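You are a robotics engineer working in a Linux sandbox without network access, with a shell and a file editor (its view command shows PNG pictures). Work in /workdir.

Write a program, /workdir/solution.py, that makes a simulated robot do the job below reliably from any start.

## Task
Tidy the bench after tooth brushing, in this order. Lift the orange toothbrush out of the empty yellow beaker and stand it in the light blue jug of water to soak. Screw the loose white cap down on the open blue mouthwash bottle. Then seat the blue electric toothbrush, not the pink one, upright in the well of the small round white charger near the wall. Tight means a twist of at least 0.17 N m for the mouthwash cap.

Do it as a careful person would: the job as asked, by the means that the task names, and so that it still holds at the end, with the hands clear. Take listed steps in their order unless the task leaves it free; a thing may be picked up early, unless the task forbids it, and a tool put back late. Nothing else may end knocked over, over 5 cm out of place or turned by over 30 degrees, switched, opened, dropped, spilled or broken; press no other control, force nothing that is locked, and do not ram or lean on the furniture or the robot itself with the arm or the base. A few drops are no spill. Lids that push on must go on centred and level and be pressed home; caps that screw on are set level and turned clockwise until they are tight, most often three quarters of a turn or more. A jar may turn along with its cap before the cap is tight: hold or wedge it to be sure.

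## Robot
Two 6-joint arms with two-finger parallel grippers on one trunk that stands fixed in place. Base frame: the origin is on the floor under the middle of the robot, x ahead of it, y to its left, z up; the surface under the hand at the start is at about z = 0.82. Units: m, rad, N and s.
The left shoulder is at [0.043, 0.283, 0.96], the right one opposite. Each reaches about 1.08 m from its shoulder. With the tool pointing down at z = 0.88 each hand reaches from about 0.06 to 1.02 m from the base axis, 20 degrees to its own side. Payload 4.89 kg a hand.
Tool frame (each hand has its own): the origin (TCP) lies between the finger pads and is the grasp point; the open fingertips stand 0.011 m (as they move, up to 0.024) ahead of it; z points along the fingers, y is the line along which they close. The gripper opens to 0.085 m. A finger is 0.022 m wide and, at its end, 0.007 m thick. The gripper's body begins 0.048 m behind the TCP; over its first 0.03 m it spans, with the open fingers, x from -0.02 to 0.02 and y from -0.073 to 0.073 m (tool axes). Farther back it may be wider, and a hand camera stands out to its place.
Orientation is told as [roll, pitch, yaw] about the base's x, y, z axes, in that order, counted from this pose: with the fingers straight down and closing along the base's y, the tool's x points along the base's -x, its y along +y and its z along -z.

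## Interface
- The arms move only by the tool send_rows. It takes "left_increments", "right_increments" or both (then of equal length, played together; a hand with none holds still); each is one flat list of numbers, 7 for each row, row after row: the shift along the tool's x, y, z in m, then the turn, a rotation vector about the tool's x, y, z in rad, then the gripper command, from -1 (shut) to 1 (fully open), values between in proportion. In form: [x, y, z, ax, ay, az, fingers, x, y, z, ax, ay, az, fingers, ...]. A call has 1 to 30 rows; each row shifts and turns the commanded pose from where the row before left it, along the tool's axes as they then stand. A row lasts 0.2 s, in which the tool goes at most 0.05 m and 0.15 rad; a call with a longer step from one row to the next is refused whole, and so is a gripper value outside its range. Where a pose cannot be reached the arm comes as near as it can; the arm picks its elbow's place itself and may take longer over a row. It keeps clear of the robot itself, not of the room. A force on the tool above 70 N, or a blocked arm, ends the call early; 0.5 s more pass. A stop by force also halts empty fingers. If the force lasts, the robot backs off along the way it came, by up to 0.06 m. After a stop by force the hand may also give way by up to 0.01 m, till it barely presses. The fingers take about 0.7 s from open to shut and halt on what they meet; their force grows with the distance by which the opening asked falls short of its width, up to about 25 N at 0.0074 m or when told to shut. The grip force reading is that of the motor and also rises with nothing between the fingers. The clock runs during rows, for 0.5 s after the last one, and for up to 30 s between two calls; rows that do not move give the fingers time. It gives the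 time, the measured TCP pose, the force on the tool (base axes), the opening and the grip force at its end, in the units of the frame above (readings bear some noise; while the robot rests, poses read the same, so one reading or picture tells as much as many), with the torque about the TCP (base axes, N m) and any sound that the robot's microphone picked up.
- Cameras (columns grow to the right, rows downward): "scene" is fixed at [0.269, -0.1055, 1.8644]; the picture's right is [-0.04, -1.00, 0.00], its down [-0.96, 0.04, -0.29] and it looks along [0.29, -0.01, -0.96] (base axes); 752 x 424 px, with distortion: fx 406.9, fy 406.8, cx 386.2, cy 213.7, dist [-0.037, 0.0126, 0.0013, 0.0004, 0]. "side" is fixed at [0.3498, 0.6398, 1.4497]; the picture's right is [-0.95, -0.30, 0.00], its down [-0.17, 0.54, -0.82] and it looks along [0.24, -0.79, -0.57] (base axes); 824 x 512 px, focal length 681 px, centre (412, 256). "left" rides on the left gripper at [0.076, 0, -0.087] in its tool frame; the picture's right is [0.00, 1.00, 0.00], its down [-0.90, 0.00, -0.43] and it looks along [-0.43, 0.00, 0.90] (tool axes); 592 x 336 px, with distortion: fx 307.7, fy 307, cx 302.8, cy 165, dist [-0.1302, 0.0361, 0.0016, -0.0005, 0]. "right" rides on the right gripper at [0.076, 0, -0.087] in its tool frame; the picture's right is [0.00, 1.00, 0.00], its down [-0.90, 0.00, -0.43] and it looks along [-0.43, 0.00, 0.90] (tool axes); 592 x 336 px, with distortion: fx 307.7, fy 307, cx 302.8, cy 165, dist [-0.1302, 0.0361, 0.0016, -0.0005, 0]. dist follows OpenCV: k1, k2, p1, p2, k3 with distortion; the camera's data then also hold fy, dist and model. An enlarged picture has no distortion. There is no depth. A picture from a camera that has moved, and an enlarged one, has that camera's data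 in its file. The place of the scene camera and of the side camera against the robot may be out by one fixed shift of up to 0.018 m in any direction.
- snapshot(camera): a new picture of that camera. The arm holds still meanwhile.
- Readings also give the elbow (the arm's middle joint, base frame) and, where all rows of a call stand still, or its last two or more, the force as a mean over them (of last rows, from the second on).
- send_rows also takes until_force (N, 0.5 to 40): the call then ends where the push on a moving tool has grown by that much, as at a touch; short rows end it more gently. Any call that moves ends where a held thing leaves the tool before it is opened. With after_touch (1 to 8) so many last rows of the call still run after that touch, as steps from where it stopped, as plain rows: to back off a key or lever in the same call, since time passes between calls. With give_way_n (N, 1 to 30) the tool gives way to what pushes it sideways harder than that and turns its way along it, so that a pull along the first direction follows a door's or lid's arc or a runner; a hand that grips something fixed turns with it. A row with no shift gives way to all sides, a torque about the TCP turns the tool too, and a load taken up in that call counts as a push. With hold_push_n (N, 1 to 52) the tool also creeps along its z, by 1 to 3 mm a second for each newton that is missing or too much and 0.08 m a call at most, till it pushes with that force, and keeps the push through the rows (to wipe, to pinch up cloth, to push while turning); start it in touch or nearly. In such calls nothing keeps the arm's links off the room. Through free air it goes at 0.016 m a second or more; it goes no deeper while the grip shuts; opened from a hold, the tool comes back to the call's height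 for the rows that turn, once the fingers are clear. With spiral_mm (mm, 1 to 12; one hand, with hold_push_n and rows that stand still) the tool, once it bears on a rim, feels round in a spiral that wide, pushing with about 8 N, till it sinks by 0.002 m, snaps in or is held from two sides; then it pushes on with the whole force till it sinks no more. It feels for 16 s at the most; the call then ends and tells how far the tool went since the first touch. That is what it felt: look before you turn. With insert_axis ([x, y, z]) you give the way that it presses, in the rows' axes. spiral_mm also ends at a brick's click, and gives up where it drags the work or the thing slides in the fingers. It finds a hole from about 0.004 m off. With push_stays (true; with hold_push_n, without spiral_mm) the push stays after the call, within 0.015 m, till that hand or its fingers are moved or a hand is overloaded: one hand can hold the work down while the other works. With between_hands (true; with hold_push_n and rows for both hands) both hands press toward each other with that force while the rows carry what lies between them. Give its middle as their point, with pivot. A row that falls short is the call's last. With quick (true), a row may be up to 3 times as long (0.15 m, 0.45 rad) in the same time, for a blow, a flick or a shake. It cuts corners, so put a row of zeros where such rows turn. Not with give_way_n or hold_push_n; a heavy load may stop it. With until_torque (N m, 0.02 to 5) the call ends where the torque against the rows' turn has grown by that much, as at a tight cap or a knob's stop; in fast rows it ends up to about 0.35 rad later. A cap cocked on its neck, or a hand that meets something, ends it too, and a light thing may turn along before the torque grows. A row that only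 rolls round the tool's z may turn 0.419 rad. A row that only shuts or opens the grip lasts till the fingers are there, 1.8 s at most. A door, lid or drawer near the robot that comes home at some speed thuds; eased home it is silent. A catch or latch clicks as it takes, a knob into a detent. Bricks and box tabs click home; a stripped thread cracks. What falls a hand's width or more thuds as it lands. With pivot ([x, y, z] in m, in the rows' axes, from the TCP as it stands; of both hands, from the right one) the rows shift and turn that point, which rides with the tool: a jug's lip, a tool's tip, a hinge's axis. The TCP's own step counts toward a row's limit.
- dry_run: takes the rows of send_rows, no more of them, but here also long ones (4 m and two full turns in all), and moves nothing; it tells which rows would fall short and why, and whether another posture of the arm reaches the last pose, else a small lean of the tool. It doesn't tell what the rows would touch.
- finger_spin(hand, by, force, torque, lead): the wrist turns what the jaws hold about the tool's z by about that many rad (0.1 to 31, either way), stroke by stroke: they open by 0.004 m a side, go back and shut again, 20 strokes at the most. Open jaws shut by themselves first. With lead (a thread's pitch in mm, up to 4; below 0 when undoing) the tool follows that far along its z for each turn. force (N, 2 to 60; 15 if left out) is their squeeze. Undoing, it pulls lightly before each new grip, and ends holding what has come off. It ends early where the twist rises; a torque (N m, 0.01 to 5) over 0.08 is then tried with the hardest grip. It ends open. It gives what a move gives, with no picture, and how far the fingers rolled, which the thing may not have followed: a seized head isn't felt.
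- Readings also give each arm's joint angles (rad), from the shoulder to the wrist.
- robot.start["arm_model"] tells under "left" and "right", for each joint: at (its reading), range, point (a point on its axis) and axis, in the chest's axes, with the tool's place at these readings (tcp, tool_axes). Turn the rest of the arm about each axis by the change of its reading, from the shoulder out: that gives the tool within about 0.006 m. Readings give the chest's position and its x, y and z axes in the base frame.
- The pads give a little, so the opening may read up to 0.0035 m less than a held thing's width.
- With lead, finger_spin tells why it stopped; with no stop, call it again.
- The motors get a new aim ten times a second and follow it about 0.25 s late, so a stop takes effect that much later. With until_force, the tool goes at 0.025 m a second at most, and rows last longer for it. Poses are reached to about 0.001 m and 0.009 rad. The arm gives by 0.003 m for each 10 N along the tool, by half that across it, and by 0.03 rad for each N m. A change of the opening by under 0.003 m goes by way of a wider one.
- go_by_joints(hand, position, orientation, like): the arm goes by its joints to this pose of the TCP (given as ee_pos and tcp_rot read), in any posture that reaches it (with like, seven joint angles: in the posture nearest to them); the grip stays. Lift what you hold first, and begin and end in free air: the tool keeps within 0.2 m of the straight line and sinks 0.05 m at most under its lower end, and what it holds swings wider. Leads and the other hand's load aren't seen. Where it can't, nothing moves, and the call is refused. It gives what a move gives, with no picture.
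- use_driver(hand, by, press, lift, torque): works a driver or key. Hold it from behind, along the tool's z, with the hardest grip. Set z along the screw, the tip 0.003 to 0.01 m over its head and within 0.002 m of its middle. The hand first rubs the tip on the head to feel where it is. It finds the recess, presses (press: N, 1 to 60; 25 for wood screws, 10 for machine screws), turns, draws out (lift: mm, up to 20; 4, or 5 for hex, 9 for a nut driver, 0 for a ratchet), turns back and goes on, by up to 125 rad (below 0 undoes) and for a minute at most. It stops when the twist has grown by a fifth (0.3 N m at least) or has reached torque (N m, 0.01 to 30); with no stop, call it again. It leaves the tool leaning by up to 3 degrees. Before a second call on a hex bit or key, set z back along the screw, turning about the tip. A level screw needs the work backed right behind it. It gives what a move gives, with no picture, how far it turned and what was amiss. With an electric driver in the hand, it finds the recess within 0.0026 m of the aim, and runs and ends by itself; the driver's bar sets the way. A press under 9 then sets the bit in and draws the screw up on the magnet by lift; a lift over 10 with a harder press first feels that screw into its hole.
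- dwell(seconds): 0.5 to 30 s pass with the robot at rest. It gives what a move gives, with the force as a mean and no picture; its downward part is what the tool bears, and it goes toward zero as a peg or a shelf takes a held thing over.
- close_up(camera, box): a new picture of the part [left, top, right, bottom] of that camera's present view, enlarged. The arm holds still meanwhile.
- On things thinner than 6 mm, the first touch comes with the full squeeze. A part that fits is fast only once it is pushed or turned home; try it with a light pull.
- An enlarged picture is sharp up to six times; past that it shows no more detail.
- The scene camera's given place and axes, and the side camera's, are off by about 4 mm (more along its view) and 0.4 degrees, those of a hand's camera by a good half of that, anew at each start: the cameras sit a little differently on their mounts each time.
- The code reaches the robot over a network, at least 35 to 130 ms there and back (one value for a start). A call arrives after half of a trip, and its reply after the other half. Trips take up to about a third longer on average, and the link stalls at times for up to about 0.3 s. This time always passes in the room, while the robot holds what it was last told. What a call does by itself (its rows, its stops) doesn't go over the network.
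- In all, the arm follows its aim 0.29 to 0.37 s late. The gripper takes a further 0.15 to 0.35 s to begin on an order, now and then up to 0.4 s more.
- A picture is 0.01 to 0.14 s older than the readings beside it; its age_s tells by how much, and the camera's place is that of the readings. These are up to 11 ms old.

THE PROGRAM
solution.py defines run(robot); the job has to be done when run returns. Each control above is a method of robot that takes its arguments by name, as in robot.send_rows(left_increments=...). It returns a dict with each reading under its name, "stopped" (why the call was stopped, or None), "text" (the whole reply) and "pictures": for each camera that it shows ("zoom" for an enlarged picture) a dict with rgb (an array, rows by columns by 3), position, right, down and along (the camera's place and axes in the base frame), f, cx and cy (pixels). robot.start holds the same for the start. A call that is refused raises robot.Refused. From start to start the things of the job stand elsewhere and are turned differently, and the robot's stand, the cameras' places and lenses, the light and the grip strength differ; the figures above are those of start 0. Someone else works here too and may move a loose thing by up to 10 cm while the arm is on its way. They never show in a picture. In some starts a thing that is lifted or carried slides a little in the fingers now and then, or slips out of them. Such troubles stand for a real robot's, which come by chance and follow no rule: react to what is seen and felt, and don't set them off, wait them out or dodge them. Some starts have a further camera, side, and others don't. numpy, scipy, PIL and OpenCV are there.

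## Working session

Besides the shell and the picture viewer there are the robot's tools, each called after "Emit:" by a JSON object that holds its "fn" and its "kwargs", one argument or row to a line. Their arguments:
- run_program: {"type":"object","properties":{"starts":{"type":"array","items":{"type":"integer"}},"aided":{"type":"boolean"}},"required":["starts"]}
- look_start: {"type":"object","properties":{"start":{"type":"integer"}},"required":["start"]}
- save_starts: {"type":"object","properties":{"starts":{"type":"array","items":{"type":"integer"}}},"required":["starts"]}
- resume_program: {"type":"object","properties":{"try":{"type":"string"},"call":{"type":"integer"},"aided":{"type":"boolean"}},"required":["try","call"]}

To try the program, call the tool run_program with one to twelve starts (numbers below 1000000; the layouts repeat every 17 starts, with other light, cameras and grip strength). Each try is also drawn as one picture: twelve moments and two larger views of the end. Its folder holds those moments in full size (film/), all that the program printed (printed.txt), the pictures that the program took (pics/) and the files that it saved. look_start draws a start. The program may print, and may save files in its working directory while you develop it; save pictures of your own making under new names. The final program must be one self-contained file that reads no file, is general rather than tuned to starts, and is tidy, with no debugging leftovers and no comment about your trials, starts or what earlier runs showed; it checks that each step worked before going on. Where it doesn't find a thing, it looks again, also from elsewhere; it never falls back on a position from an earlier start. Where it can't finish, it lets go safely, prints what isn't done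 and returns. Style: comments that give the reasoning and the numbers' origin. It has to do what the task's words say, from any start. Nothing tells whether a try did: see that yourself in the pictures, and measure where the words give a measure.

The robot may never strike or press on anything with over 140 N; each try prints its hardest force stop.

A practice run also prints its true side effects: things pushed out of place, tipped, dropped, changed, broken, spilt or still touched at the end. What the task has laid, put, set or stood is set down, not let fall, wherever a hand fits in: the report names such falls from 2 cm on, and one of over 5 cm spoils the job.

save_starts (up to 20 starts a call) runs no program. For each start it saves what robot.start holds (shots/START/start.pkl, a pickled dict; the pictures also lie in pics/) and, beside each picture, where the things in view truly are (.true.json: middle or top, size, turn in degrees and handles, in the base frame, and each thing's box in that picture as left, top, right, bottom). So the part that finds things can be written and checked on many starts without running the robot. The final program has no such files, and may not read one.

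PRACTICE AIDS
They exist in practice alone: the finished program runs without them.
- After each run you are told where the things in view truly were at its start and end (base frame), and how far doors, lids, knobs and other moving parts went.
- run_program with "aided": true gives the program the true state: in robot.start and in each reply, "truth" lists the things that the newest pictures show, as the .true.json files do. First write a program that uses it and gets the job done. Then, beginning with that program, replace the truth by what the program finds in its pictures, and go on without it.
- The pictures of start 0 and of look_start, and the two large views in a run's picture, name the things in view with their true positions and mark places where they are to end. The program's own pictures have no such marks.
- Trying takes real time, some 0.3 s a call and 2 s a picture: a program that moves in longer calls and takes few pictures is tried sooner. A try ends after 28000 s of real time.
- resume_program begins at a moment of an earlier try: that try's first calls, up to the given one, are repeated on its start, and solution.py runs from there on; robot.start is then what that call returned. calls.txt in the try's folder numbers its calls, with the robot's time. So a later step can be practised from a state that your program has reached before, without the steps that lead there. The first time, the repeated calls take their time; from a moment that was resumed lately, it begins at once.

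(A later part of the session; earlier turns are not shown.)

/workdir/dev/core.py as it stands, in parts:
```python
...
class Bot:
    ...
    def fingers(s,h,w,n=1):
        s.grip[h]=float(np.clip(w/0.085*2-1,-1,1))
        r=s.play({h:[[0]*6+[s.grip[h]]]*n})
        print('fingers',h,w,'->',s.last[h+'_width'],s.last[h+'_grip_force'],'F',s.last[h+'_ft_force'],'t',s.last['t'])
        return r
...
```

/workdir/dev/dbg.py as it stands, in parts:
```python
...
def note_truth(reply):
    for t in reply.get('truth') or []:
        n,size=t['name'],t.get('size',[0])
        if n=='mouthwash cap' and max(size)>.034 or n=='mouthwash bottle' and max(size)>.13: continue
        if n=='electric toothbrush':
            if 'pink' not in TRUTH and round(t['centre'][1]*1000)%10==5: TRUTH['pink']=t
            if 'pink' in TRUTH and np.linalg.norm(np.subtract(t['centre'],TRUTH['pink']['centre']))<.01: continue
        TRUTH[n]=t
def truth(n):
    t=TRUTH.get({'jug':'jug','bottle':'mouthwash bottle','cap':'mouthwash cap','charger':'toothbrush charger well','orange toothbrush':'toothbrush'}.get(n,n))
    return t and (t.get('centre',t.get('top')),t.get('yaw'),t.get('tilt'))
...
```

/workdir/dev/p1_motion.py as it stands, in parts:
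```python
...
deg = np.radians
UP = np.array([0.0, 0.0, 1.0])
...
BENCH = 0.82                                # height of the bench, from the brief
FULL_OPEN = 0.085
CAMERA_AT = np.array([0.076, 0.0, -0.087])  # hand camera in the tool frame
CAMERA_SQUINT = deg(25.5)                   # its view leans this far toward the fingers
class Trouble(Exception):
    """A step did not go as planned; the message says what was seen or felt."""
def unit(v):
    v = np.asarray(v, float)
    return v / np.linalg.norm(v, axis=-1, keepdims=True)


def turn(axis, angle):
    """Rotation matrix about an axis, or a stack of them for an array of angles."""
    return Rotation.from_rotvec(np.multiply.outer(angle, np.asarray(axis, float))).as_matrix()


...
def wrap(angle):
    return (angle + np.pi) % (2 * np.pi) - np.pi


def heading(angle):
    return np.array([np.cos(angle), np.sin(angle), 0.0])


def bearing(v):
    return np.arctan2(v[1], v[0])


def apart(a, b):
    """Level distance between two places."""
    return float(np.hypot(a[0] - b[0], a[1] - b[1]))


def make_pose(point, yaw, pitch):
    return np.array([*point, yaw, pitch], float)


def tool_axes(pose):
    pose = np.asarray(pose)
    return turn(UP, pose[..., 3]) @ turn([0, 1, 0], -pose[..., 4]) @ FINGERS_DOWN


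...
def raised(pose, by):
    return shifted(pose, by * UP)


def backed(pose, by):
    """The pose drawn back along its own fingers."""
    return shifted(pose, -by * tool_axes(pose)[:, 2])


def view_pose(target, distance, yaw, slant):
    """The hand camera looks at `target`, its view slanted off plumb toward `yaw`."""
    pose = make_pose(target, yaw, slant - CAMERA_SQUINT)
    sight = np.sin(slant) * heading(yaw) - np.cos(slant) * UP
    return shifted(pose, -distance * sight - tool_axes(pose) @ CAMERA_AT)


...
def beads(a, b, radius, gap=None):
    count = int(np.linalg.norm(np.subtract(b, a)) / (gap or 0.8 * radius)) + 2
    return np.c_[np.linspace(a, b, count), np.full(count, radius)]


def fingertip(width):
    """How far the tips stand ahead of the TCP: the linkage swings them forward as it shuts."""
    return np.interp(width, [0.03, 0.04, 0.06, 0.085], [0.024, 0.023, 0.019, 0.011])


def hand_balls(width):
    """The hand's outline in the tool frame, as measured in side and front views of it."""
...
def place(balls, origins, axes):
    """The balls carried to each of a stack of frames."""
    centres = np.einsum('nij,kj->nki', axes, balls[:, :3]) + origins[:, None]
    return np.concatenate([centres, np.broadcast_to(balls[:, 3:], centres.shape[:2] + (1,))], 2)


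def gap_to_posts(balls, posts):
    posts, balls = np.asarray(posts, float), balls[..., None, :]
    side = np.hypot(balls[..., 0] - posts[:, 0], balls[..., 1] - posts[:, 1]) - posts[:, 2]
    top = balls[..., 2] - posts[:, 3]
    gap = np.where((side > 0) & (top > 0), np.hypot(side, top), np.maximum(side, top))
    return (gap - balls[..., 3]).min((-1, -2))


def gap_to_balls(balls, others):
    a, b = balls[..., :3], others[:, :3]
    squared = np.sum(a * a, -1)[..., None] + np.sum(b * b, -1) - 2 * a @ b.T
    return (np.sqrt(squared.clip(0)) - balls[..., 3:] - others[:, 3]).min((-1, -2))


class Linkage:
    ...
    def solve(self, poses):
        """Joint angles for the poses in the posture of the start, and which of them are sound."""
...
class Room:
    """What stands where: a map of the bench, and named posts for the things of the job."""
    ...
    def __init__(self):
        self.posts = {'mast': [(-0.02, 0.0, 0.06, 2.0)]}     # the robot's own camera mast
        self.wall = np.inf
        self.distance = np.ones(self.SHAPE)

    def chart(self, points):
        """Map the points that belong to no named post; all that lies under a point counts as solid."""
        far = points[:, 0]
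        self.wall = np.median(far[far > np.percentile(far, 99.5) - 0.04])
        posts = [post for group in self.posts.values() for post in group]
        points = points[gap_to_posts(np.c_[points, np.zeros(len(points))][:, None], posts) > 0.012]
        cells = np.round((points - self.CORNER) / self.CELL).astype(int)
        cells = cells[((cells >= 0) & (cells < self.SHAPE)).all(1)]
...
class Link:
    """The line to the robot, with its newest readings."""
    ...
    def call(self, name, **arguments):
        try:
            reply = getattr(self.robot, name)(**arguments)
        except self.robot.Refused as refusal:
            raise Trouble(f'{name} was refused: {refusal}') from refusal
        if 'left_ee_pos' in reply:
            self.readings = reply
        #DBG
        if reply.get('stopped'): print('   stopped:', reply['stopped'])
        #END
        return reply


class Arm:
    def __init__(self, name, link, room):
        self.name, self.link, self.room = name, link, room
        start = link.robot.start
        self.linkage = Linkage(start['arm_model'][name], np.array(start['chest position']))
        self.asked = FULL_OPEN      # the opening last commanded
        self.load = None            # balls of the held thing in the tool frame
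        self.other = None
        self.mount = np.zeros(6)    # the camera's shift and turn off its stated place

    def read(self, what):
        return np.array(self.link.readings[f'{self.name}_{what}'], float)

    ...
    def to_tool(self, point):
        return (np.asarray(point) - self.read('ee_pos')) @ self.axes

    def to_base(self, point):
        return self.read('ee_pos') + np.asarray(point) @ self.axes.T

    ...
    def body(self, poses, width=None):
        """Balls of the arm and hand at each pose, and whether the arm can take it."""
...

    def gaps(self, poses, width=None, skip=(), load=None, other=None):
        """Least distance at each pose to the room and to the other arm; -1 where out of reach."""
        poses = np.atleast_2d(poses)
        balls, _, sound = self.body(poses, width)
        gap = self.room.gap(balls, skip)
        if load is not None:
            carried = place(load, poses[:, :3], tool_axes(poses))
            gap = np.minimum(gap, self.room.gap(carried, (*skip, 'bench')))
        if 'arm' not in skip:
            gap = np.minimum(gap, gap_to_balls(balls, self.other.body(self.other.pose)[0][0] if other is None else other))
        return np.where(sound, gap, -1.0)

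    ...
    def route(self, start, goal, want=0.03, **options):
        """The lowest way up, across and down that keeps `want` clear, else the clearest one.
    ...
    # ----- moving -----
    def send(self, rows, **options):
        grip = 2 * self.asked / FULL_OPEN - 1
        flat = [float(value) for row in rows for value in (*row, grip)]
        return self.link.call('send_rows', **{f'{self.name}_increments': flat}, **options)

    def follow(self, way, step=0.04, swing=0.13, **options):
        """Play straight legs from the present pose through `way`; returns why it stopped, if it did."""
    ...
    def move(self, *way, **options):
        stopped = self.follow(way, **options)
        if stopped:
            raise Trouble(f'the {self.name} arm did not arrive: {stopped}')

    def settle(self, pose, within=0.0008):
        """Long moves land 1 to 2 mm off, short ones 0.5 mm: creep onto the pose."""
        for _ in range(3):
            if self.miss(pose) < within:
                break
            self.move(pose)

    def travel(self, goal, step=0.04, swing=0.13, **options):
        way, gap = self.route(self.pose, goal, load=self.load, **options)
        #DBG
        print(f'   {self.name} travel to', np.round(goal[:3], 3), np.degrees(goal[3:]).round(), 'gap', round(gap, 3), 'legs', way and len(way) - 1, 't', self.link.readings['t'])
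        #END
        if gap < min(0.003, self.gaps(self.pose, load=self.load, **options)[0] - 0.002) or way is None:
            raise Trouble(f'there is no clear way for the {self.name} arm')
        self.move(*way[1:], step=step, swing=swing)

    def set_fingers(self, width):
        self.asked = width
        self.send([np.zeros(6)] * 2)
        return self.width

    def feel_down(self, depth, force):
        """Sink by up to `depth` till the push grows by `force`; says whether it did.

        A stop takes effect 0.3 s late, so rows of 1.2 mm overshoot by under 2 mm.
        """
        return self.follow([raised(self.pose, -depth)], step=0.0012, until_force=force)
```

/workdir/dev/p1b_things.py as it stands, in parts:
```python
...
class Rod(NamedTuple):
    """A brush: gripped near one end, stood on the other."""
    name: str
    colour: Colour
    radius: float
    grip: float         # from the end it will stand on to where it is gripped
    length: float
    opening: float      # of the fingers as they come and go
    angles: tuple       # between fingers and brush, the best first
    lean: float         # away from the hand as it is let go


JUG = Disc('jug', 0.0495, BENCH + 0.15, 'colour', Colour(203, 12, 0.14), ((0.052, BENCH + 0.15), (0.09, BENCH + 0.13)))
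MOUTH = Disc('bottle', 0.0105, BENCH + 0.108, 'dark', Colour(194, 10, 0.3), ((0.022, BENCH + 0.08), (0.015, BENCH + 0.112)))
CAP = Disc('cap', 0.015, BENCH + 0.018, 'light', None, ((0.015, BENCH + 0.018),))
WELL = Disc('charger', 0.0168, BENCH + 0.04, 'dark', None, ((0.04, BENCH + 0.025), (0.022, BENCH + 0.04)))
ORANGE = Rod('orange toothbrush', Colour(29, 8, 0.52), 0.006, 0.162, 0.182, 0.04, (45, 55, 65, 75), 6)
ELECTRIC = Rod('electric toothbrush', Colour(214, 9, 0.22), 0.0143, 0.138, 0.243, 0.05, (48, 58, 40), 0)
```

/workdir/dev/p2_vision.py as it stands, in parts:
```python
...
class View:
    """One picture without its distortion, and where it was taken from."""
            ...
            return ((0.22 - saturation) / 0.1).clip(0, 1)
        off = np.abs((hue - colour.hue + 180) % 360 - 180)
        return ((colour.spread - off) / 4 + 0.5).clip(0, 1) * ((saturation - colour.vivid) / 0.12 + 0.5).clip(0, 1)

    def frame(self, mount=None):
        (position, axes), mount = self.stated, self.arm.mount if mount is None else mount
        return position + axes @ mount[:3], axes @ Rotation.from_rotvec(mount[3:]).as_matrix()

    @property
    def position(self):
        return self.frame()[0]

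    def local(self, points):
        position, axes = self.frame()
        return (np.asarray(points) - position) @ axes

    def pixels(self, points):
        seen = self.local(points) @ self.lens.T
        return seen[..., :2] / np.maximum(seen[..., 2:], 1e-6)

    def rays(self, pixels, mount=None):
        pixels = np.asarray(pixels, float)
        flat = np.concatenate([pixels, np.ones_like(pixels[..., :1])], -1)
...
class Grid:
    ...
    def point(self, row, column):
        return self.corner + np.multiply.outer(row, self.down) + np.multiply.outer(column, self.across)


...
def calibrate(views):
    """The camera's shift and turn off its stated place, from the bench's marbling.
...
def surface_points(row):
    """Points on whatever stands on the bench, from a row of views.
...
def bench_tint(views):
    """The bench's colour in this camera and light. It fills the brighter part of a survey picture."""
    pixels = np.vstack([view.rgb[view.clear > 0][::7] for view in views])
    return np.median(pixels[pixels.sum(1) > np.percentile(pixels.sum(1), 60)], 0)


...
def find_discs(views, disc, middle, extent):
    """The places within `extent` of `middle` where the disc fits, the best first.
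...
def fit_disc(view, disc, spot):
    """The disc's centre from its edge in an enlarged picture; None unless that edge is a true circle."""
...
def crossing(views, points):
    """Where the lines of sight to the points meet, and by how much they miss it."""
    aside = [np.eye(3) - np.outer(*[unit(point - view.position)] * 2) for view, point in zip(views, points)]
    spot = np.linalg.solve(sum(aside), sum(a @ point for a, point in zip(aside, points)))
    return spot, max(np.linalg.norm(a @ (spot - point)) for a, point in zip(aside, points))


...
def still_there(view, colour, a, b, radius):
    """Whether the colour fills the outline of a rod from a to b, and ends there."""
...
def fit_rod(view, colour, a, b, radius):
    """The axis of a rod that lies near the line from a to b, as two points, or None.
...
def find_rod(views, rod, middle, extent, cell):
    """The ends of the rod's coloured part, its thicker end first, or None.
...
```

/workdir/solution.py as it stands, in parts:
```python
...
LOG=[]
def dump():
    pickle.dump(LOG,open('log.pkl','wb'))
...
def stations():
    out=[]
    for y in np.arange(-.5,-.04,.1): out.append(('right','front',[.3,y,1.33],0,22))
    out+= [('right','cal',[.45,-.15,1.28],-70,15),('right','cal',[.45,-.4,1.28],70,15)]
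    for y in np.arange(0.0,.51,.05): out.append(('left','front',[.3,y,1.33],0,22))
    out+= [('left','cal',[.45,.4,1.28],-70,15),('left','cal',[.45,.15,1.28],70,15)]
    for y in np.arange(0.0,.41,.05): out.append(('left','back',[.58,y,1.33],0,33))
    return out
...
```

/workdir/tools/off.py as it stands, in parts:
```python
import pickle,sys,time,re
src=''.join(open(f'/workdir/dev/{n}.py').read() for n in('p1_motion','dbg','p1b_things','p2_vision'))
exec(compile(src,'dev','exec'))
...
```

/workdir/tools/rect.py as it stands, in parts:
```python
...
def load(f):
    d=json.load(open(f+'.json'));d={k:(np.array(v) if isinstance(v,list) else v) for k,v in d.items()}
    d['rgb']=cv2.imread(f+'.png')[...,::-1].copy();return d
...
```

```bash
cd /workdir; python3 - <<'E'
s=open('dev/p1_motion.py').read()
s=s.replace('''        self.distance = np.ones(self.SHAPE)

    def chart(self, points):
        """Map the points that belong to no named post; all that lies under a point counts as solid."""
        far = points[:, 0]
        self.wall = np.median(far[far > np.percentile(far, 99.5) - 0.04])
        posts = [post for group in self.posts.values() for post in group]
        points = points[gap_to_posts(np.c_[points, np.zeros(len(points))][:, None], posts) > 0.012]
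''','''        self.points, self.distance = None, np.ones(self.SHAPE)

    def stand(self, thing, spot):
        self.posts[thing.name] = [(*spot[:2], *post) for post in thing.outline]

    def lay(self, rod, foot, top):
        self.posts[rod.name] = [(x, y, r, z + r) for x, y, z, r in beads(foot, top, rod.radius, 0.02)]

    def chart(self, points):
        """Map the points that belong to no named post; all that lies under a point counts as solid."""
        posts = [post for group in self.posts.values() for post in group]
        self.points = points = points[gap_to_posts(np.c_[points, np.zeros(len(points))][:, None], posts) > 0.012]
''')
s=s.replace('''        self.mount = np.zeros(6)    # the camera's shift and turn off its stated place
''','''        self.mount = None           # the camera's shift and turn off its stated place
        self.tint = None            # the bench's colour in this camera
        self.side = 1 if name == 'left' else -1
''')
s=s.replace('''            gap = np.minimum(gap, gap_to_balls(balls, self.other.body(self.other.pose)[0][0] if other is None else other))
''','''            # The other arm's place is known exactly, and the balls of both are drawn generously.
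            gap = np.minimum(gap, gap_to_balls(balls, self.other.balls if other is None else other) + 0.006)
''')
s=s.replace('''    def gaps(self, poses''','''    @property
    def balls(self):
        """The arm as it stands, with what it holds."""
        held = [] if self.load is None else place(self.load, self.pose[None, :3], self.axes[None])
        return np.vstack([self.body(self.pose)[0][0], *held])

    def gaps(self, poses''')
s=s.replace('''    def send(self, rows, **options):''','''    def send(self, rows, **options):''')
s=s.replace('''    def set_fingers(self''','''    def travel_to_best(self, poses, scores, **options):
        """Go to the best-scored pose to which there is a clear way; returns its index."""
        for index in np.argsort(-scores)[:12]:
            if np.isfinite(scores[index]) and self.way_to(poses[index], **options):
                self.travel(poses[index], **options)
                return index
        raise Trouble(f'the {self.name} arm has no clear place to go')

    def park(self):
        """High up and out to its own side, clear of the bench and of the other arm's work."""
        self.asked = FULL_OPEN
        pose = make_pose([0.35, 0.6 * self.side, 1.2], 0, 0)
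        if self.miss(pose) > 0.01:
            self.travel(pose)

    def set_fingers(self''')
old=s[s.index("    def travel(self, goal"):s.index("    def travel_to_best")]
new='''    def way_to(self, goal, **options):
        """A clear way from here to the goal, or None. It may begin as tight as the arm now stands."""
        way, gap = self.route(self.pose, goal, load=self.load, **options)
        #DBG
        self.last_gap = gap
        #END
        return way if gap >= min(0.004, self.gaps(self.pose, load=self.load, **options)[0] - 0.002) else None

    def travel(self, goal, **options):
        way = self.way_to(goal, **options)
        #DBG
        print(f'   {self.name} travel to', np.round(goal[:3], 3), np.degrees(goal[3:]).round(), 'gap', round(self.last_gap, 3), 'legs', way and len(way) - 1, 't', self.link.readings['t'])
        #END
        if not way:
            raise Trouble(f'there is no clear way for the {self.name} arm')
        self.move(*way[1:], **({} if self.load is None else {'step': 0.025, 'swing': 0.09}))

'''
s=s.replace(old,new)
s=s.replace('''        #DBG
        if reply.get('stopped'): print('   stopped:', reply['stopped'])
''','''        #DBG
        if reply.get('stopped'): print('   stopped:', reply['stopped'][:150])
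        note_truth(reply)
''')
s=s.replace('''def view_pose(''','''def camera_axes(pose):
    """Columns: the hand picture's right, its down, and the line of sight."""
    return tool_axes(pose) @ turn([0, 1, 0], -CAMERA_SQUINT) @ turn(UP, np.pi / 2)


def view_pose(''')
open('dev/p1_motion.py','w').write(s)
s=open('dev/p2_vision.py').read()
s=s.replace("(position, axes), mount = self.stated, self.arm.mount if mount is None else mount","(position, axes), mount = self.stated, self.arm.mount if mount is None else mount")
open('dev/p2_vision.py','w').write(s)
s=open('dev/p1_motion.py').read()
s=s.replace("self.mount = None           #","self.mount = np.zeros(6)    #")
open('dev/p1_motion.py','w').write(s)
E
cat > dev/p3_sight.py <<'E'


# ---------------------------------------------------------------------------
# Looking
# ---------------------------------------------------------------------------
HEADINGS = deg(np.arange(-180, 180, 15))


class Missing(Trouble):
    """A thing is not to be seen near where it was: the bench must be surveyed again."""


class Sight:
    """Takes the cameras where they see, and keeps the room's map up to date."""

    def __init__(self, link, room, arms):
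        self.link, self.room, self.arms = link, room, arms
        self.spots = {}             # for each thing, where it may be, the likeliest first

    def picture(self, arm, spot=None, extent=None):
        """A picture from where the arm stands, enlarged on `extent` around `spot` if that is given."""
        box = None
        if spot is not None:
            lens = self.link.robot.start['pictures'][arm.name]
            local = (spot - arm.to_base(CAMERA_AT)) @ camera_axes(arm.pose)
            flat = local[:2] / local[2]
            middle = [lens['cx'], lens['cy']] + lens['f'] * flat * (1 + lens['dist'][0] * flat @ flat)
            size = np.array(lens['rgb'].shape[1::-1])
            # Enlarging shows no more detail past six times.
            half = size * max(1.15 * lens['f'] * extent / local[2] / size[1], 1 / 12)
            if half[1] < size[1] / 2.5:
                middle = middle.clip(half, size - half)
                box = np.round([*(middle - half), *(middle + half)]).astype(int).tolist()
        if box:
            picture = self.link.call('close_up', camera=arm.name, box=box)['pictures']['zoom']
        else:
            picture = self.link.call('snapshot', camera=arm.name)['pictures'][arm.name]
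        balls = np.vstack([arm.body(arm.pose)[0][0], arm.other.balls])
        #DBG
        LOG.append(dict(arm=arm.name, picture=picture, balls=balls, spot=spot, pose=arm.pose, mount=arm.mount, tint=arm.tint, truth=dict(TRUTH), by=[f.name for f in __import__('traceback').extract_stack()[-5:-1]], t=self.link.readings['t']))
        #END
        return View(picture, arm, balls)

    def survey(self):
        """Look over the whole bench, find the things of the job roughly, and map the rest."""
        views, points = [], []
        self.arms[0].park()
        for arm in self.arms[::-1]:
            def shot(x, y, z, yaw, slant):
                arm.travel(view_pose(np.array([x, y * arm.side, z]), 0, deg(yaw), deg(slant)))
                return self.picture(arm)
            # From 0.5 m up, a row over the front of the bench and one over its middle see all
            # of it, up to the wall. Steps of 0.08 m keep neighbours alike enough to match.
            arm.asked, stations = FULL_OPEN, np.arange(0.48, -0.01, -0.08)
            front = [shot(0.3, y, 1.33, 0, 22) for y in stations]
            back = [shot(0.58, y, 1.33, 0, 33) for y in stations[::-1]]
            turned = [shot(0.45, y, 1.28, yaw * arm.side, 15) for y, yaw in ((0.4, -70), (0.15, 70))]
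            arm.park()
            if arm.tint is None:
                arm.tint, arm.mount = bench_tint(front), calibrate(front[1::2] + turned)
            views += front + back + turned
            points += [surface_points(front), surface_points(back)]
        points = np.vstack(points)
        far = points[:, 0]
        self.room.wall = np.median(far[far > np.percentile(far, 99.5) - 0.04])

        def solid(disc, spot):      # a true disc has points at its own height, and few above
            heights = points[np.hypot(*(points - spot)[:, :2].T) < disc.radius + 0.008, 2] - disc.height
            return np.sum(np.abs(heights) < 0.007) > max(50, np.sum(heights > 0.02))
        whole = np.array([0.65, 0.0]), (0.45, 0.7)
        for thing in (JUG, MOUTH, CAP, WELL, ORANGE, ELECTRIC):
            self.room.posts.pop(thing.name, None)
            if isinstance(thing, Disc):
                self.spots[thing.name] = [s for s in find_discs(views, thing, *whole) if solid(thing, s)][:3]
                for spot in self.spots[thing.name][:1]:
                    self.room.stand(thing, spot)
            else:
                ends = find_rod(views, thing, *whole, 0.004)
                self.spots[thing.name] = [] if ends is None else [ends.mean(0)]
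            #DBG
            print('  survey', thing.name, [(s.round(3).tolist(), SCORES.get(tuple(s))) for s in self.spots[thing.name]], truth(thing.name))
            #END
        self.room.chart(points)
        #DBG
        print('  wall', self.room.wall); LOG.append(dict(points=points.astype(np.float32)))
        #END

    def nearest_arm(self, thing):
        if not self.spots[thing.name]:
            raise Missing(f'the {thing.name} is not to be seen')
        return self.arms[int(self.spots[thing.name][0][1] < 0)]

    def vantage(self, arm, thing, spot, radius, poses, wishes=0):
        """Go to the one of `poses` that has a clear view of `radius` around the spot and suits best."""
        axes = tool_axes(poses)
        eyes = poses[:, :3] + axes @ CAMERA_AT
        local = np.einsum('ni,nij->nj', spot - eyes, camera_axes(poses))
        # The picture spans 44 degrees to each side and 28 up and down.
        framed = (np.abs(local[:, :2]) + radius < local[:, 2:] * np.tan(deg([38, 26]))).all(1)
        shares = np.linspace(0.07, 0.85, 25)[:, None]
        cone = np.concatenate([spot + shares * (eyes - spot)[:, None],
                               np.broadcast_to(radius * (1 - shares), (len(poses), len(shares), 1))], 2)
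        in_tool = np.concatenate([np.einsum('nki,nij->nkj', cone[..., :3] - poses[:, None, :3], axes), cone[..., 3:]], 2)
        own = np.vstack([hand_balls(arm.asked or arm.width), *([] if arm.load is None else [arm.load])])
        own = own[own[:, 2] > -0.08]                    # the rest is behind the camera
        sight = np.minimum.reduce([self.room.gap(cone, (thing.name, 'bench')), gap_to_balls(in_tool, own),
                                   gap_to_balls(cone, arm.other.balls)])
        gap = arm.gaps(poses, width=arm.asked or None, load=arm.load)
        effort = 0.03 * np.abs(wrap(poses[:, 3] - arm.pose[3])) + 0.1 * np.linalg.norm(poses[:, :3] - arm.pose[:3], axis=1)
        scores = 20 * gap.clip(max=0.03) + 40 * sight.clip(max=0.002) + wishes - effort
        arm.travel_to_best(poses, np.where(framed & (gap > 0.008), scores, -np.inf))

    def approach(self, arm, thing, spot, radius, distance, slant, earlier):
        """Aim the camera at the spot, near the wished distance and slant, from a side not yet used."""
        arm.asked = FULL_OPEN
        choices = np.array(list(itertools.product(distance + np.array([0, 0.06, 0.13]), HEADINGS, deg([4, 14, 24, 34, 44]))))
        poses = np.array([view_pose(spot, *choice) for choice in choices])
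        wishes = -1.5 * (choices[:, 0] - distance) - 0.4 * np.abs(choices[:, 2] - deg(slant))
        for view in earlier:
            between = np.arccos((camera_axes(poses)[:, :, 2] @ unit(spot - view.position)).clip(-1, 1))
            wishes -= 3 * (deg(1.3 * slant) - between).clip(0)
        self.vantage(arm, thing, spot, radius, poses, wishes)

    def spot_disc(self, arm, disc, guess):
        """The disc as seen from where the arm stands: (view, centre), or None.

        It is first sought where it was, then as far off as someone may have moved it.
        """
        close = disc.radius + 0.012
        for extent in (0.012, 0.115):
            view = self.picture(arm, guess, disc.radius + extent)
            for spot in find_discs([view], disc, guess, extent)[:2]:
                enlarged = view if apart(spot, guess) < 0.008 and extent < 0.1 else self.picture(arm, spot, close)
                centre = fit_disc(enlarged, disc, spot)
                if centre is not None:
                    return enlarged, centre
        return None

    def disc(self, arm, disc):
        """The disc's centre, from two enlarged pictures taken from different sides."""
        for guess in self.spots[disc.name]:
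            tried, sightings = [], []
            for _ in range(4 if guess is self.spots[disc.name][0] else 2):
                self.approach(arm, disc, guess, disc.radius, 0.2 + 2 * disc.radius, 8 if disc is JUG else 20, tried)
                found = self.spot_disc(arm, disc._replace(height=guess[2]), guess)
                tried.append(found[0] if found else self.picture(arm))
                if not found:
                    continue
                guess = found[1]
                for view, centre in sightings:
                    spot, miss = crossing([view, found[0]], [centre, guess])
                    #DBG
                    print('  disc', disc.name, arm.name, spot, 'miss', round(miss * 1000, 2), truth(disc.name))
                    #END
                    if miss < 0.001 + disc.radius / 30 and abs(spot[2] - disc.height) < 0.003 + disc.radius / 4:
                        return self.note(disc, spot)
                sightings.append(found)
        raise Missing(f'the {disc.name} is not to be seen')

    def note(self, disc, spot):
        self.spots[disc.name] = [spot]
        self.room.stand(disc, spot)
        return spot

    def glance(self, arm, disc):
        """A last look at a disc by a hand that holds something, and so keeps its pitch."""
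        known = self.spots[disc.name][0]
        ring = itertools.product(HEADINGS, deg([-20, 20]), (0.1, 0.16, 0.22, 0.3), np.arange(0.08, 0.33, 0.04))
        poses = np.array([make_pose(known - back * heading(yaw + aside) + rise * UP, yaw, arm.pose[4])
                          for yaw, aside, back, rise in ring])
        sights = known - poses[:, :3] - tool_axes(poses) @ CAMERA_AT
        self.vantage(arm, disc, known, disc.radius, poses, -0.5 * unit(sights)[:, 2] - np.linalg.norm(sights, axis=1))
        found = self.spot_disc(arm, disc._replace(height=known[2]), known)
        #DBG
        print('  glance', disc.name, found and found[1], known, truth(disc.name))
        #END
        if not found:
            raise Missing(f'the {disc.name} is no longer to be seen')
        # One slanting view is less exact than the two from above: it counts only if the thing has moved.
        return known if apart(found[1], known) < 0.002 + disc.radius / 10 else self.note(disc, found[1])

    def rod(self, arm, rod):
        """The ends of a brush, from three sides: the one it is to stand on, and the other."""
        for guess in self.spots[rod.name]:
            views = []
            for _ in range(5):
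                self.approach(arm, rod, guess, 0.004, 0.3, 30, views[-2:])
                views.append(self.picture(arm))
                ends = find_rod(views[-3:], rod, guess, 0.2, 0.002) if len(views) > 2 else None
                if ends is not None:
                    foot, top = rod.ends(*ends)
                    #DBG
                    print('  rod', rod.name, foot, top, 'mid', (foot + top) / 2, truth(rod.name))
                    #END
                    self.spots[rod.name] = [ends.mean(0)]
                    self.room.lay(rod, foot, top)
                    self.room.chart(self.room.points)
                    return foot, top
        raise Missing(f'the {rod.name} is not to be seen')
E
cat > dev/p4_job.py <<'E'


# ---------------------------------------------------------------------------
# The job
# ---------------------------------------------------------------------------
BOTTLE_RADIUS = 0.022
SHUT_CAP = CAP._replace(name='bottle', height=BENCH + 0.112, outline=MOUTH.outline)
OVER_CAP = 0.011        # the TCP over the cap's top: the pads then cover 13 of its 18 mm
# Side holds on the bottle as (height, pitch): camera underneath, or on top. Both
# keep the hand just off the bench and its pads below the bottle's shoulder.
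HOLDS = ((BENCH + 0.053, deg(58)), (BENCH + 0.05, deg(-70)))
STROKE = 5              # steps of HEADINGS, 75 degrees: more would swing the hand into the other
TIGHT = 0.22            # N m; the job asks for 0.17, and the wrist reads to about 0.03


class Job:
    def __init__(self, robot):
        self.link, self.room = Link(robot), Room()
        self.arms = left, right = Arm('left', self.link, self.room), Arm('right', self.link, self.room)
        left.other, right.other = right, left
        self.sight = Sight(self.link, self.room, self.arms)
        self.homes = {}         # for each arm that holds something, the way back to where that was

    # ----- gripping -----
    def take(self, arm, name, widths, load):
        """Shut the fingers, and check by their opening that they hold the thing."""
        self.homes[arm] = arm.pose
        if not widths[0] < arm.set_fingers(0) < widths[1]:
            width = arm.width
            self.release(arm, FULL_OPEN / 2 + width / 2)
            raise Trouble(f'the fingers shut to {width:.3f} m, so they missed the {name}')
        arm.load = np.c_[arm.to_tool(load[:, :3]), load[:, 3]]
        self.room.posts.pop(name, None)

    def release(self, arm, opening):
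        """Open, and draw back along the fingers."""
        arm.set_fingers(opening)
        arm.load = None
        self.homes.pop(arm, None)
        arm.move(backed(arm.pose, 0.06), step=0.015)

    def entry_gaps(self, arm, poses, width, skip, **options):
        """Least gap on the last 0.06 m to each pose, along the fingers."""
        return np.min([arm.gaps(np.array([backed(pose, by) for pose in poses]), width, skip, **options)
                       for by in (0, 0.03, 0.06)], 0)

    # ----- the two brushes -----
    def stances(self, arm, rod, disc, foot, axis, floor):
        """Poses that stand the brush on `floor`, and a score for each; foot and axis are in the tool frame."""
        pitch = np.arctan2(axis[0], axis[2]) - deg(rod.lean)
        poses = np.array([make_pose(floor, yaw, pitch) for yaw in deg(np.arange(-180, 180, 7.5))])
        poses[:, :3] -= tool_axes(poses) @ foot
        over = np.array([raised(pose, disc.height - floor[2] + 0.02) for pose in poses])
        gaps = np.minimum(self.entry_gaps(arm, poses, rod.opening, (disc.name, rod.name)),
                          arm.gaps(over, rod.opening, (rod.name,)))
        return poses, np.where(gaps > 0.003, gaps.clip(max=0.04), -np.inf)

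    def plan_grip(self, arm, rod, disc, foot, top, floor):
        """The clearest grip on the brush from which it can also be stood on `floor`."""
        axis, best = unit(foot - top), (-np.inf, None)
        dip = np.arcsin(-axis[2])
        for rank, angle in enumerate(deg(rod.angles)):
            # The fingers close square to the brush, with the camera on the side of its foot.
            pitch = angle + dip - np.pi / 2
            yaws = deg(np.arange(-180, 180, 7.5)) if dip > deg(85) else [wrap(bearing(axis) + np.pi)]
            poses = np.array([backed(make_pose(foot - rod.grip * axis, yaw, pitch), 0.008) for yaw in yaws])
            # On the bench, the pads' lowest corner must stay 2 mm above it.
            corner = poses[0, 2] - fingertip(0) * np.cos(pitch) - 0.011 * abs(np.sin(pitch))
            poses[:, 2] += max(0, BENCH + 0.002 - corner)
            gaps = self.entry_gaps(arm, poses, rod.opening, (rod.name,))
            grip, axes = poses[np.argmax(gaps)], tool_axes(poses[np.argmax(gaps)])
            standing = self.stances(arm, rod, disc, (foot - grip[:3]) @ axes, axis @ axes, floor)[1]
            score = min(gaps.max(), standing.max(), 0.02) - 0.002 * rank
            #DBG
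            print('    grip', np.degrees(grip[3:]).round(), gaps.max().round(3), 'stand', standing.max().round(3))
            #END
            if gaps.max() > 0.003 and score > best[0]:
                best = score, grip
        if best[1] is None:
            raise Trouble(f'there is no room to take the {rod.name} to the {disc.name}')
        return best[1]

    def stand_brush(self, rod, disc, depth):
        """Take a brush and stand it `depth` below the rim of the jug or the charger."""
        arm = self.sight.nearest_arm(disc)
        arm.other.park()
        rim = self.sight.disc(arm, disc)
        foot, top = self.sight.rod(arm, rod)
        axis = unit(foot - top)
        grip = self.plan_grip(arm, rod, disc, foot, top, rim - depth * UP)
        arm.asked = rod.opening
        arm.travel(backed(grip, 0.06))
        plain = [foot - along * axis for along in rod.plain]
        if not still_there(self.sight.picture(arm), rod.colour, *plain, rod.radius):
            raise Trouble(f'the {rod.name} has been moved')
        arm.move(grip, step=0.015)
        arm.settle(grip)
        self.take(arm, rod.name, (rod.radius, 2 * rod.radius + 0.004), beads(foot - rod.radius * axis, top, rod.radius, 0.012))
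        foot, axis = arm.to_tool(foot), axis @ arm.axes
        #DBG
        self.probe(arm, rod, foot, axis, 'taken')
        #END
        arm.move(raised(grip, 0.045), step=0.012)
        #DBG
        self.probe(arm, rod, foot, axis, 'lifted')
        #END
        poses, scores = self.stances(arm, rod, disc, foot, axis, rim - depth * UP)
        if abs(poses[0, 4] - arm.pose[4]) > deg(10):    # swing the brush upright, high above everything
            arm.travel(make_pose([*arm.pose[:2], 1.2], arm.pose[3], poses[0, 4]))
        rim = self.sight.glance(arm, disc)
        poses, scores = self.stances(arm, rod, disc, foot, axis, rim - depth * UP)
        scores -= 0.003 * np.abs(wrap(poses[:, 3] - arm.pose[3]))
        goal = poses[arm.travel_to_best(np.array([raised(pose, depth + 0.02) for pose in poses]), scores)]
        arm.settle(raised(goal, depth + 0.012))
        #DBG
        self.probe(arm, rod, foot, axis, 'over')
        #END
        stopped = arm.follow([raised(goal, 0.035)], step=0.005, until_force=3) if depth > 0.05 else None
        stopped = stopped or arm.feel_down(arm.pose[2] - goal[2] + 0.01, 2.5)
        #DBG
        self.probe(arm, rod, foot, axis, 'down'); print('  short by', arm.pose[2] - goal[2])
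        #END
        if not stopped or abs(arm.pose[2] - goal[2]) > 0.015:
            raise Trouble(f'the {rod.name} did not reach the floor of the {disc.name}')
        self.release(arm, rod.opening)
        self.room.posts[rod.name] = [(*rim[:2], disc.radius + 0.02 * bool(rod.lean), rim[2] - depth + rod.length)]
        #DBG
        self.sight.picture(arm); print('  end', truth(rod.name), truth(disc.name))
        #END

    #DBG
    def probe(self, arm, rod, foot, axis, tag):
        a, b = (arm.to_base(foot - along * axis) for along in rod.plain)
        v = self.sight.picture(arm)
        f = fit_rod(v, rod.colour, a, b, rod.radius)
        t = truth(rod.name)
        print('  probe', tag, 'believed mid', arm.to_base(foot - axis * rod.length / 2), 'true', t, 'in tool', t and arm.to_tool(t[0]), 'w', arm.width)
    #END

    def soak_brush(self):
        self.stand_brush(ORANGE, JUG, 0.146)

    def dock_brush(self):
        self.stand_brush(ELECTRIC, WELL, 0.026)

    # ----- the cap -----
    def plan_turning(self, turner, spot, holder_balls, cap, want):
        """The yaws at which the cap is picked and each stroke begins, if there is room for both."""
        def poses(point, rise):
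            return np.array([make_pose([*point[:2], point[2] + OVER_CAP + rise], yaw, 0) for yaw in HEADINGS])
        neck, skip = np.array([*spot[:2], SHUT_CAP.height]), ('bottle', 'cap')
        gaps = np.minimum(*(turner.gaps(poses(neck, rise), 0.04, skip, other=holder_balls) for rise in (0, 0.04)))
        # A stroke must not cross the wrist's stop, where the last joint's angle jumps.
        roll = turner.linkage.solve(poses(neck, 0))[0][:, 5]
        strokes = np.min([np.roll(gaps, k) for k in range(STROKE + 1)], 0)
        strokes[np.abs(roll - np.roll(roll, STROKE)) > np.pi] = -1
        if strokes.max() < want:
            return None
        bottle = beads([*spot[:2], BENCH + 0.02], [*spot[:2], MOUTH.height - 0.015], BOTTLE_RADIUS + 0.006)
        picks = self.entry_gaps(turner, poses(cap, 0), 0.045, skip, other=np.vstack([holder_balls, bottle]))
        return HEADINGS[np.argmax(strokes)] if picks.max() >= want else None

    def plan_hold(self, mouth, cap):
        """Which hand holds the bottle, and by what way it brings it to where the other can turn the cap.

        Searches over the holder's place and heading, the shortest carry first; most
        often that is none. Returns the holder, its poses and the yaw at which strokes begin.
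        """
        def pose(hold, x, y, k):
            yaw, (height, pitch) = HEADINGS[0] + deg(15) * k, HOLDS[hold]
            spot = np.array([mouth[0] + 0.02 * x, mouth[1] + 0.02 * y, height])
            # The bottle's axis lies 0.01 m ahead of the TCP, where the pads are.
            return make_pose(spot - 0.01 * np.sign(pitch) * heading(yaw), yaw, pitch), spot

        def bottle_gaps(spots):
            return self.room.gap(np.array([beads([*s[:2], BENCH], [*s[:2], MOUTH.height - 0.015], BOTTLE_RADIUS)
                                           for s in spots]), ('bottle', 'bench'))
        front = min(mouth[0], cap[0]) - 0.021           # the bench is known to reach as far as these stand
        steps = [(x, y, 0) for x in (-1, 0, 1) for y in (-1, 0, 1) if x or y] + [(0, 0, 1), (0, 0, -1)]
        least = min(0.012, bottle_gaps([mouth])[0] - 0.001)
        for want in (0.016, 0.01, 0.005):
            queue, seen = [], set()
            for side, hold in itertools.product(range(2), range(2)):
                grips = np.array([pose(hold, 0, 0, k)[0] for k in range(len(HEADINGS))])
                gaps = self.entry_gaps(self.arms[side], grips, 0.07, ('bottle', 'arm'))
                queue += [(0.01 * hold - min(gap, 0.03), side, hold, [(0, 0, k)]) for k, gap in enumerate(gaps) if gap >= want]
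            heapq.heapify(queue)
            while queue and queue[0][0] < 0.35:
                cost, side, hold, path = heapq.heappop(queue)
                holder, (x, y, k) = self.arms[side], path[-1]
                if (side, hold, x, y, k % len(HEADINGS)) in seen:
                    continue
                seen.add((side, hold, x, y, k % len(HEADINGS)))
                here, spot = pose(hold, x, y, k)
                first = self.plan_turning(holder.other, spot, holder.body(here, 2 * BOTTLE_RADIUS)[0][0], cap, want)
                if first is not None:
                    return holder, [pose(hold, *node)[0] for node in path], first
                nodes = [(x + dx, y + dy, k + dk) for dx, dy, dk in steps]
                poses, spots = map(np.array, zip(*(pose(hold, *node) for node in nodes)))
                free = holder.gaps(poses, 2 * BOTTLE_RADIUS, ('bottle', 'arm')) >= want
                free &= (bottle_gaps(spots) >= least) & (spots[:, 0] >= front)
                free &= np.abs(holder.linkage.solve(poses)[0] - holder.linkage.solve(here[None])[0]).max(1) < 1
                for node, step in itertools.compress(zip(nodes, steps), free):
                    heapq.heappush(queue, (cost + 0.02 * np.linalg.norm(step), side, hold, path + [node]))
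        raise Trouble('there is no room to hold the bottle and turn its cap')

    def carry_bottle(self, holder, way):
        """Along the bench, 4 mm above it: if the open bottle slips, it has nowhere to fall."""
        if len(way) > 1:
            holder.move(*(raised(pose, 0.004) for pose in way), step=0.01, swing=0.07)
            holder.feel_down(0.008, 2)

    def pick_cap(self, turner, first):
        cap = self.sight.disc(turner, CAP)
        grips = np.array([make_pose([*cap[:2], CAP.height + OVER_CAP], yaw, 0) for yaw in HEADINGS])
        gaps = self.entry_gaps(turner, grips, 0.045, ('cap',))
        scores = np.where(gaps > 0.002, gaps.clip(max=0.03) - 0.002 * np.abs(wrap(HEADINGS - first)), -np.inf)
        turner.asked = 0.045
        grip = grips[turner.travel_to_best(np.array([raised(g, 0.06) for g in grips]), scores)]
        found = self.sight.spot_disc(turner, CAP, np.array([*cap[:2], CAP.height]))
        #DBG
        print('  last look', found and found[1], cap)
        #END
        if not found or apart(found[1], cap) > 0.003:
            if found:
                self.sight.note(CAP, found[1])
            raise Trouble('the cap has been moved')
        turner.move(grip, step=0.015)
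        turner.settle(grip)
        self.take(turner, 'cap', (0.025, 0.033), np.array([[*cap[:2], CAP.height - 0.006, CAP.radius]]))
        turner.move(raised(grip, 0.03), step=0.012)

    def screw_cap(self, turner, mouth, first):
        def at(height):
            return make_pose([*mouth[:2], height], first, 0)
        on_rim = MOUTH.height + 0.018 + OVER_CAP
        turner.travel(at(on_rim + 0.03), skip=('bottle',))
        turner.move(at(on_rim + 0.012))
        turner.settle(at(on_rim + 0.012))
        #DBG
        self.sight.picture(turner); t = truth('cap'); print('  cap over', t, t and turner.to_tool(t[0]), truth('bottle'))
        #END
        turner.feel_down(0.03, 2.5)
        touch = turner.pose[2]
        r = turner.send([np.zeros(6)] * 3, hold_push_n=8, spiral_mm=4)
        #DBG
        self.sight.picture(turner); print('  touch', touch - on_rim, 'sank', touch - turner.pose[2], turner.pose, truth('cap'), r['text'].split('\n')[-1][:300])
        #END
        turned = 0
        while turned < deg(900):
            before = turner.pose[3]
            stopped = turner.send([[0, 0, 0, 0, 0, deg(7.5)]] * 2 * STROKE, hold_push_n=5, until_torque=TIGHT)['stopped']
            turned += wrap(before - turner.pose[3])
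            #DBG
            print('  stroke', np.degrees(turned).round(), turner.pose[:3], turner.read('ft_force'), turner.read('torque')[2], turner.other.read('torque')[2])
            #END
            if stopped:
                break
            height = max(turner.pose[2], SHUT_CAP.height + OVER_CAP)
            turner.set_fingers(0.04)
            turner.move(at(height))
            turner.settle(at(height))
            if not 0.025 < turner.set_fingers(0) < 0.033:
                raise Trouble('the cap is no longer on the neck')
        #DBG
        for _ in range(3): self.link.call('dwell', seconds=0.5); print('   twist', turner.read('torque')[2], turner.other.read('torque')[2])
        #END
        self.release(turner, 0.045)

    def cap_bottle(self):
        looker = self.sight.nearest_arm(MOUTH)
        looker.other.park()
        mouth = self.sight.disc(looker, MOUTH)
        self.sight.nearest_arm(CAP)
        #DBG
        t0 = time.time()
        #END
        holder, way, first = self.plan_hold(mouth, self.sight.spots['cap'][0])
        turner = holder.other
        #DBG
        print('  hold', holder.name, len(way), way[0][:3], np.degrees(way[0][3:]), way[-1][:3], np.degrees(way[-1][3:]), 'first', np.degrees(first), 'time', round(time.time() - t0, 1))
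        #END
        turner.park()
        holder.asked = 0.07
        holder.travel(backed(way[0], 0.06))
        shoulder = [np.array([*mouth[:2], BENCH + height]) for height in (0.055, 0.07)]
        if not still_there(self.sight.picture(holder), MOUTH.colour, *shoulder, BOTTLE_RADIUS):
            raise Trouble('the bottle has been moved')
        holder.move(way[0], step=0.012)
        self.take(holder, 'bottle', (0.039, 0.047), np.array([[*mouth[:2], BENCH + 0.05, BOTTLE_RADIUS]]))
        neck = holder.to_tool(mouth)
        self.carry_bottle(holder, way)
        self.sight.note(MOUTH, holder.to_base(neck))
        mouth = self.sight.disc(turner, MOUTH)
        self.pick_cap(turner, first)
        self.screw_cap(turner, mouth, first)
        self.sight.spots['bottle'] = [np.array([*mouth[:2], SHUT_CAP.height])]
        self.sight.disc(turner, SHUT_CAP)
        turner.park()
        self.carry_bottle(holder, way[::-1])
        self.sight.note(MOUTH, holder.to_base(neck))
        self.release(holder, 0.07)


def run(robot):
    job = Job(robot)
    #DBG
    try:
        job.sight.survey()
        for step in (job.soak_brush, job.cap_bottle, job.dock_brush):
            for attempt in range(2):
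                try:
                    step(); print('DONE', step.__name__, job.link.readings['t']); break
                except Trouble as e:
                    print('TROUBLE', step.__name__, e)
                    for a in job.arms:
                        if a.load is not None: job.sight.picture(a); job.release(a, .07)
                    job.sight.survey()
        for a in job.arms: a.park()
    finally: dump()
    #END
E
python3 - <<'E'
s=open('/workdir/dev/p1b_things.py').read()
s=s.replace('''    lean: float         # away from the hand as it is let go
''','''    lean: float         # away from the hand as it is let go
    plain: tuple        # a stretch of even colour and thickness, counted from that end

    def ends(self, thick, thin):
        """The end to stand on and the other one, from the ends of the coloured part."""
        if self is ORANGE:
            return thick + self.length * unit(thin - thick), thick
        foot = np.array([*(thick + thin)[:2] / 2, BENCH])
        return foot, foot + self.length * UP
''')
s=s.replace("(45, 55, 65, 75), 6)","(45, 55, 65, 75), 6, (0.135, 0.175))").replace("(48, 58, 40), 0)","(48, 58, 40), 0, (0.03, 0.1))")
open('/workdir/dev/p1b_things.py','w').write(s)
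E
cat > tools/build.py <<'E'
"""build.py [final]: concatenate the parts into solution.py"""
import sys,re
s=''.join(open(f'/workdir/dev/{n}.py').read() for n in('p1_motion','dbg','p1b_things','p2_vision','p3_sight','p4_job'))
if 'final' in sys.argv: s=re.sub(r'^ *#DBG\n.*?^ *#END\n','',s,flags=re.S|re.M)
open('/workdir/solution.py','w').write(s);compile(s,'solution.py','exec');print(s.count('\n'),'lines')
E
python3 tools/build.py
```

```text
1410 lines
```

Emit:
{"fn": "run_program", "kwargs": {
  "starts": [9],
  "aided": true
}}

```text
start 9: the program crashed; ended at 137 s after 78 calls; force stops 0; side effects: none; picture: runs/009_start9/film.png
truly, at the start (base frame, m): toothbrush middle [0.5, -0.072, 0.918], turned -90.0 degrees; jug top [0.477, -0.501, 0.824], turned -43.0 degrees; mouthwash bottle middle [0.46, 0.249, 0.874], turned 67.0 degrees; electric toothbrush middle [0.77, 0.2, 0.941], turned -90.0 degrees; toothbrush charger well top [0.925, 0.175, 0.834], turned -90.0 degrees; mouthwash cap middle [0.655, 0.22, 0.982], turned -90.0 degrees; mouthwash bottle middle [0.655, 0.22, 0.904], turned -90.0 degrees; hand soap pump middle [0.654, 0.1, 0.975], slid to -0.0 (shut 0.0, open 0.012); beaker middle [0.5, -0.07, 0.865], turned -90.0 degrees; toothbrush key middle [0.753, 0.2, 0.92], slid to -0.0 (shut 0.0, open 0.003); hand soap bottle middle [0.665, 0.1, 0.886], turned -90.0 degrees; nail polish cap middle [0.65, -0.05, 0.858], turned -90.0 degrees; electric toothbrush middle [0.77, 0.135, 0.941], turned -90.0 degrees; mouthwash cap middle [0.47, 0.08, 0.829], turned -90.0 degrees; nail polish bottle middle [0.65, -0.05, 0.837], turned -90.0 degrees; folded glasses middle [0.65, 0.57, 0.841], turned -85.0 degrees
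truly, at the end (base frame, m): toothbrush middle [0.5, -0.072, 0.918], turned -90.0 degrees; jug top [0.477, -0.501, 0.824], turned -43.0 degrees; mouthwash bottle middle [0.46, 0.249, 0.874], turned 67.0 degrees; electric toothbrush middle [0.77, 0.2, 0.941], turned -90.0 degrees; toothbrush charger well top [0.925, 0.175, 0.834], turned -90.0 degrees; hand soap pump middle [0.654, 0.1, 0.975], slid to -0.0 (shut 0.0, open 0.012); mouthwash cap middle [0.655, 0.22, 0.982], turned -90.0 degrees; hand soap bottle middle [0.665, 0.1, 0.886], turned -90.0 degrees; beaker middle [0.5, -0.07, 0.865], turned -90.0 degrees; mouthwash cap middle [0.47, 0.08, 0.829], turned -90.0 degrees; nail polish cap middle [0.65, -0.05, 0.858], turned -90.0 degrees; mouthwash bottle middle [0.655, 0.22, 0.904], turned -90.0 degrees; toothbrush key middle [0.753, 0.135, 0.92], slid to -0.0 (shut 0.0, open 0.003); nail polish bottle middle [0.65, -0.05, 0.837], turned -90.0 degrees; toothbrush key middle [0.753, 0.2, 0.92], slid to -0.0 (shut 0.0, open 0.003); gel nail tip middle [0.74, 0.043, 0.849], turned -90.0 degrees
truly, parts that move: hand soap pump slides from 0 (shut) to 12 (open) mm: -0 at the start, -0 to -0 on the way, -0 at the end; toothbrush key slides from 0 (shut) to 3 (open) mm: -0 at the start, -0 to -0 on the way, -0 at the end; sun cream flip lid turns from 0 (shut) to 150 (open) degrees: -0 at the start, -0 to -0 on the way, -0 at the end; hand cream flip lid turns from 0 (shut) to 150 (open) degrees: -0 at the start, -0 to -0 on the way, -0 at the end; nail lamp key slides from 0 (shut) to 3 (open) mm: -0 at the start, -0 to -0 on the way, -0 at the end; makeup mirror head turns from 0 (shut) to 35 (open) degrees: -0 at the start, -0 to -0 on the way, -0 at the end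; wax warmer dial turns from 0 (shut) to 180 (open) degrees: 0 at the start, 0 to 0 on the way, 0 at the end; straightener arm turns from -9 (shut) to 0 (open) degrees: -9 at the start, -9 to -9 on the way, -9 at the end
vel to [0.443 0.047 1.094] [-45.   9.] gap 0.093 legs 1 t 123.7
   right travel to [0.539 0.06  1.094] [-120.    9.] gap 0.093 legs 1 t 127.2
   rod orange toothbrush 1584 [[0.5002, 0.0172, 0.9152], [0.5003, -0.1349, 0.9119]] len 0.152 std [0.0355 0.0058 0.0024] skew 0.054
  rod orange toothbrush [ 0.5003 -0.1648  0.9113] [0.5002 0.0172 0.9152] mid [ 0.5003 -0.0738  0.9133] ([0.5, -0.072, 0.918], -90.0, 0)
    grip [ 90. -44.] 0.014 stand 0.04
    grip [ 90. -34.] 0.014 stand 0.04
    grip [ 90. -24.] 0.014 stand 0.04
    grip [ 90. -14.] 0.015 stand 0.04
   right travel to [0.5   0.044 0.964] [ 90. -44.] gap 0.036 legs 1 t 130.7
TROUBLE soak_brush the right arm did not arrive: it fell short
   right travel to [ 0.371 -0.48   1.239] [ 0. -4.] gap -1.0 legs None t 136.6
Traceback (most recent call last):
  File "solution.py", line 1402, in run
    step(); print('DONE', step.__name__, job.link.readings['t']); break
    ~~~~^^
  File "solution.py", line 1230, in soak_brush
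    self.stand_brush(ORANGE, JUG, 0.146)
    ~~~~~~~~~~~~~~~~^^^^^^^^^^^^^^^^^^^^
  File "solution.py", line 1181, in stand_brush
    arm.travel(backed(grip, 0.06))
    ~~~~~~~~~~^^^^^^^^^^^^^^^^^^^^
  File "solution.py", line 440, in travel
    self.move(*way[1:], **({} if self.load is None else {'step': 0.025, 'swing': 0.09}))
    ~~~~~~~~~^^^^^^^^^^^^^^^^^^^^^^^^^^^^^^^^^^^^^^^^^^^^^^^^^^^^^^^^^^^^^^^^^^^^^^^^^^^
  File "solution.py", line 416, in move
    raise Trouble(f'the {self.name} arm did not arrive: {stopped}')
<run_path>.Trouble: the right arm did not arrive: it fell short

During handling of the above exception, another exception occurred:

Traceback (most recent call last):
  File "solution.py", line 1407, in run
    job.sight.survey()
    ~~~~~~~~~~~~~~~~^^
  File "solution.py", line 945, in survey
    front = [shot(0.3, y, 1.33, 0, 22) for y in stations]
             ~~~~^^^^^^^^^^^^^^^^^^^^^
  File "solution.py", line 940, in shot
    arm.travel(view_pose(np.array([x, y * arm.side, z]), 0, deg(yaw), deg(slant)))
    ~~~~~~~~~~^^^^^^^^^^^^^^^^^^^^^^^^^^^^^^^^^^^^^^^^^^^^^^^^^^^^^^^^^^^^^^^^^^^^
  File "solution.py", line 439, in travel
    raise Trouble(f'there is no clear way for the {self.name} arm')
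<run_path>.Trouble: there is no clear way for the right arm
```

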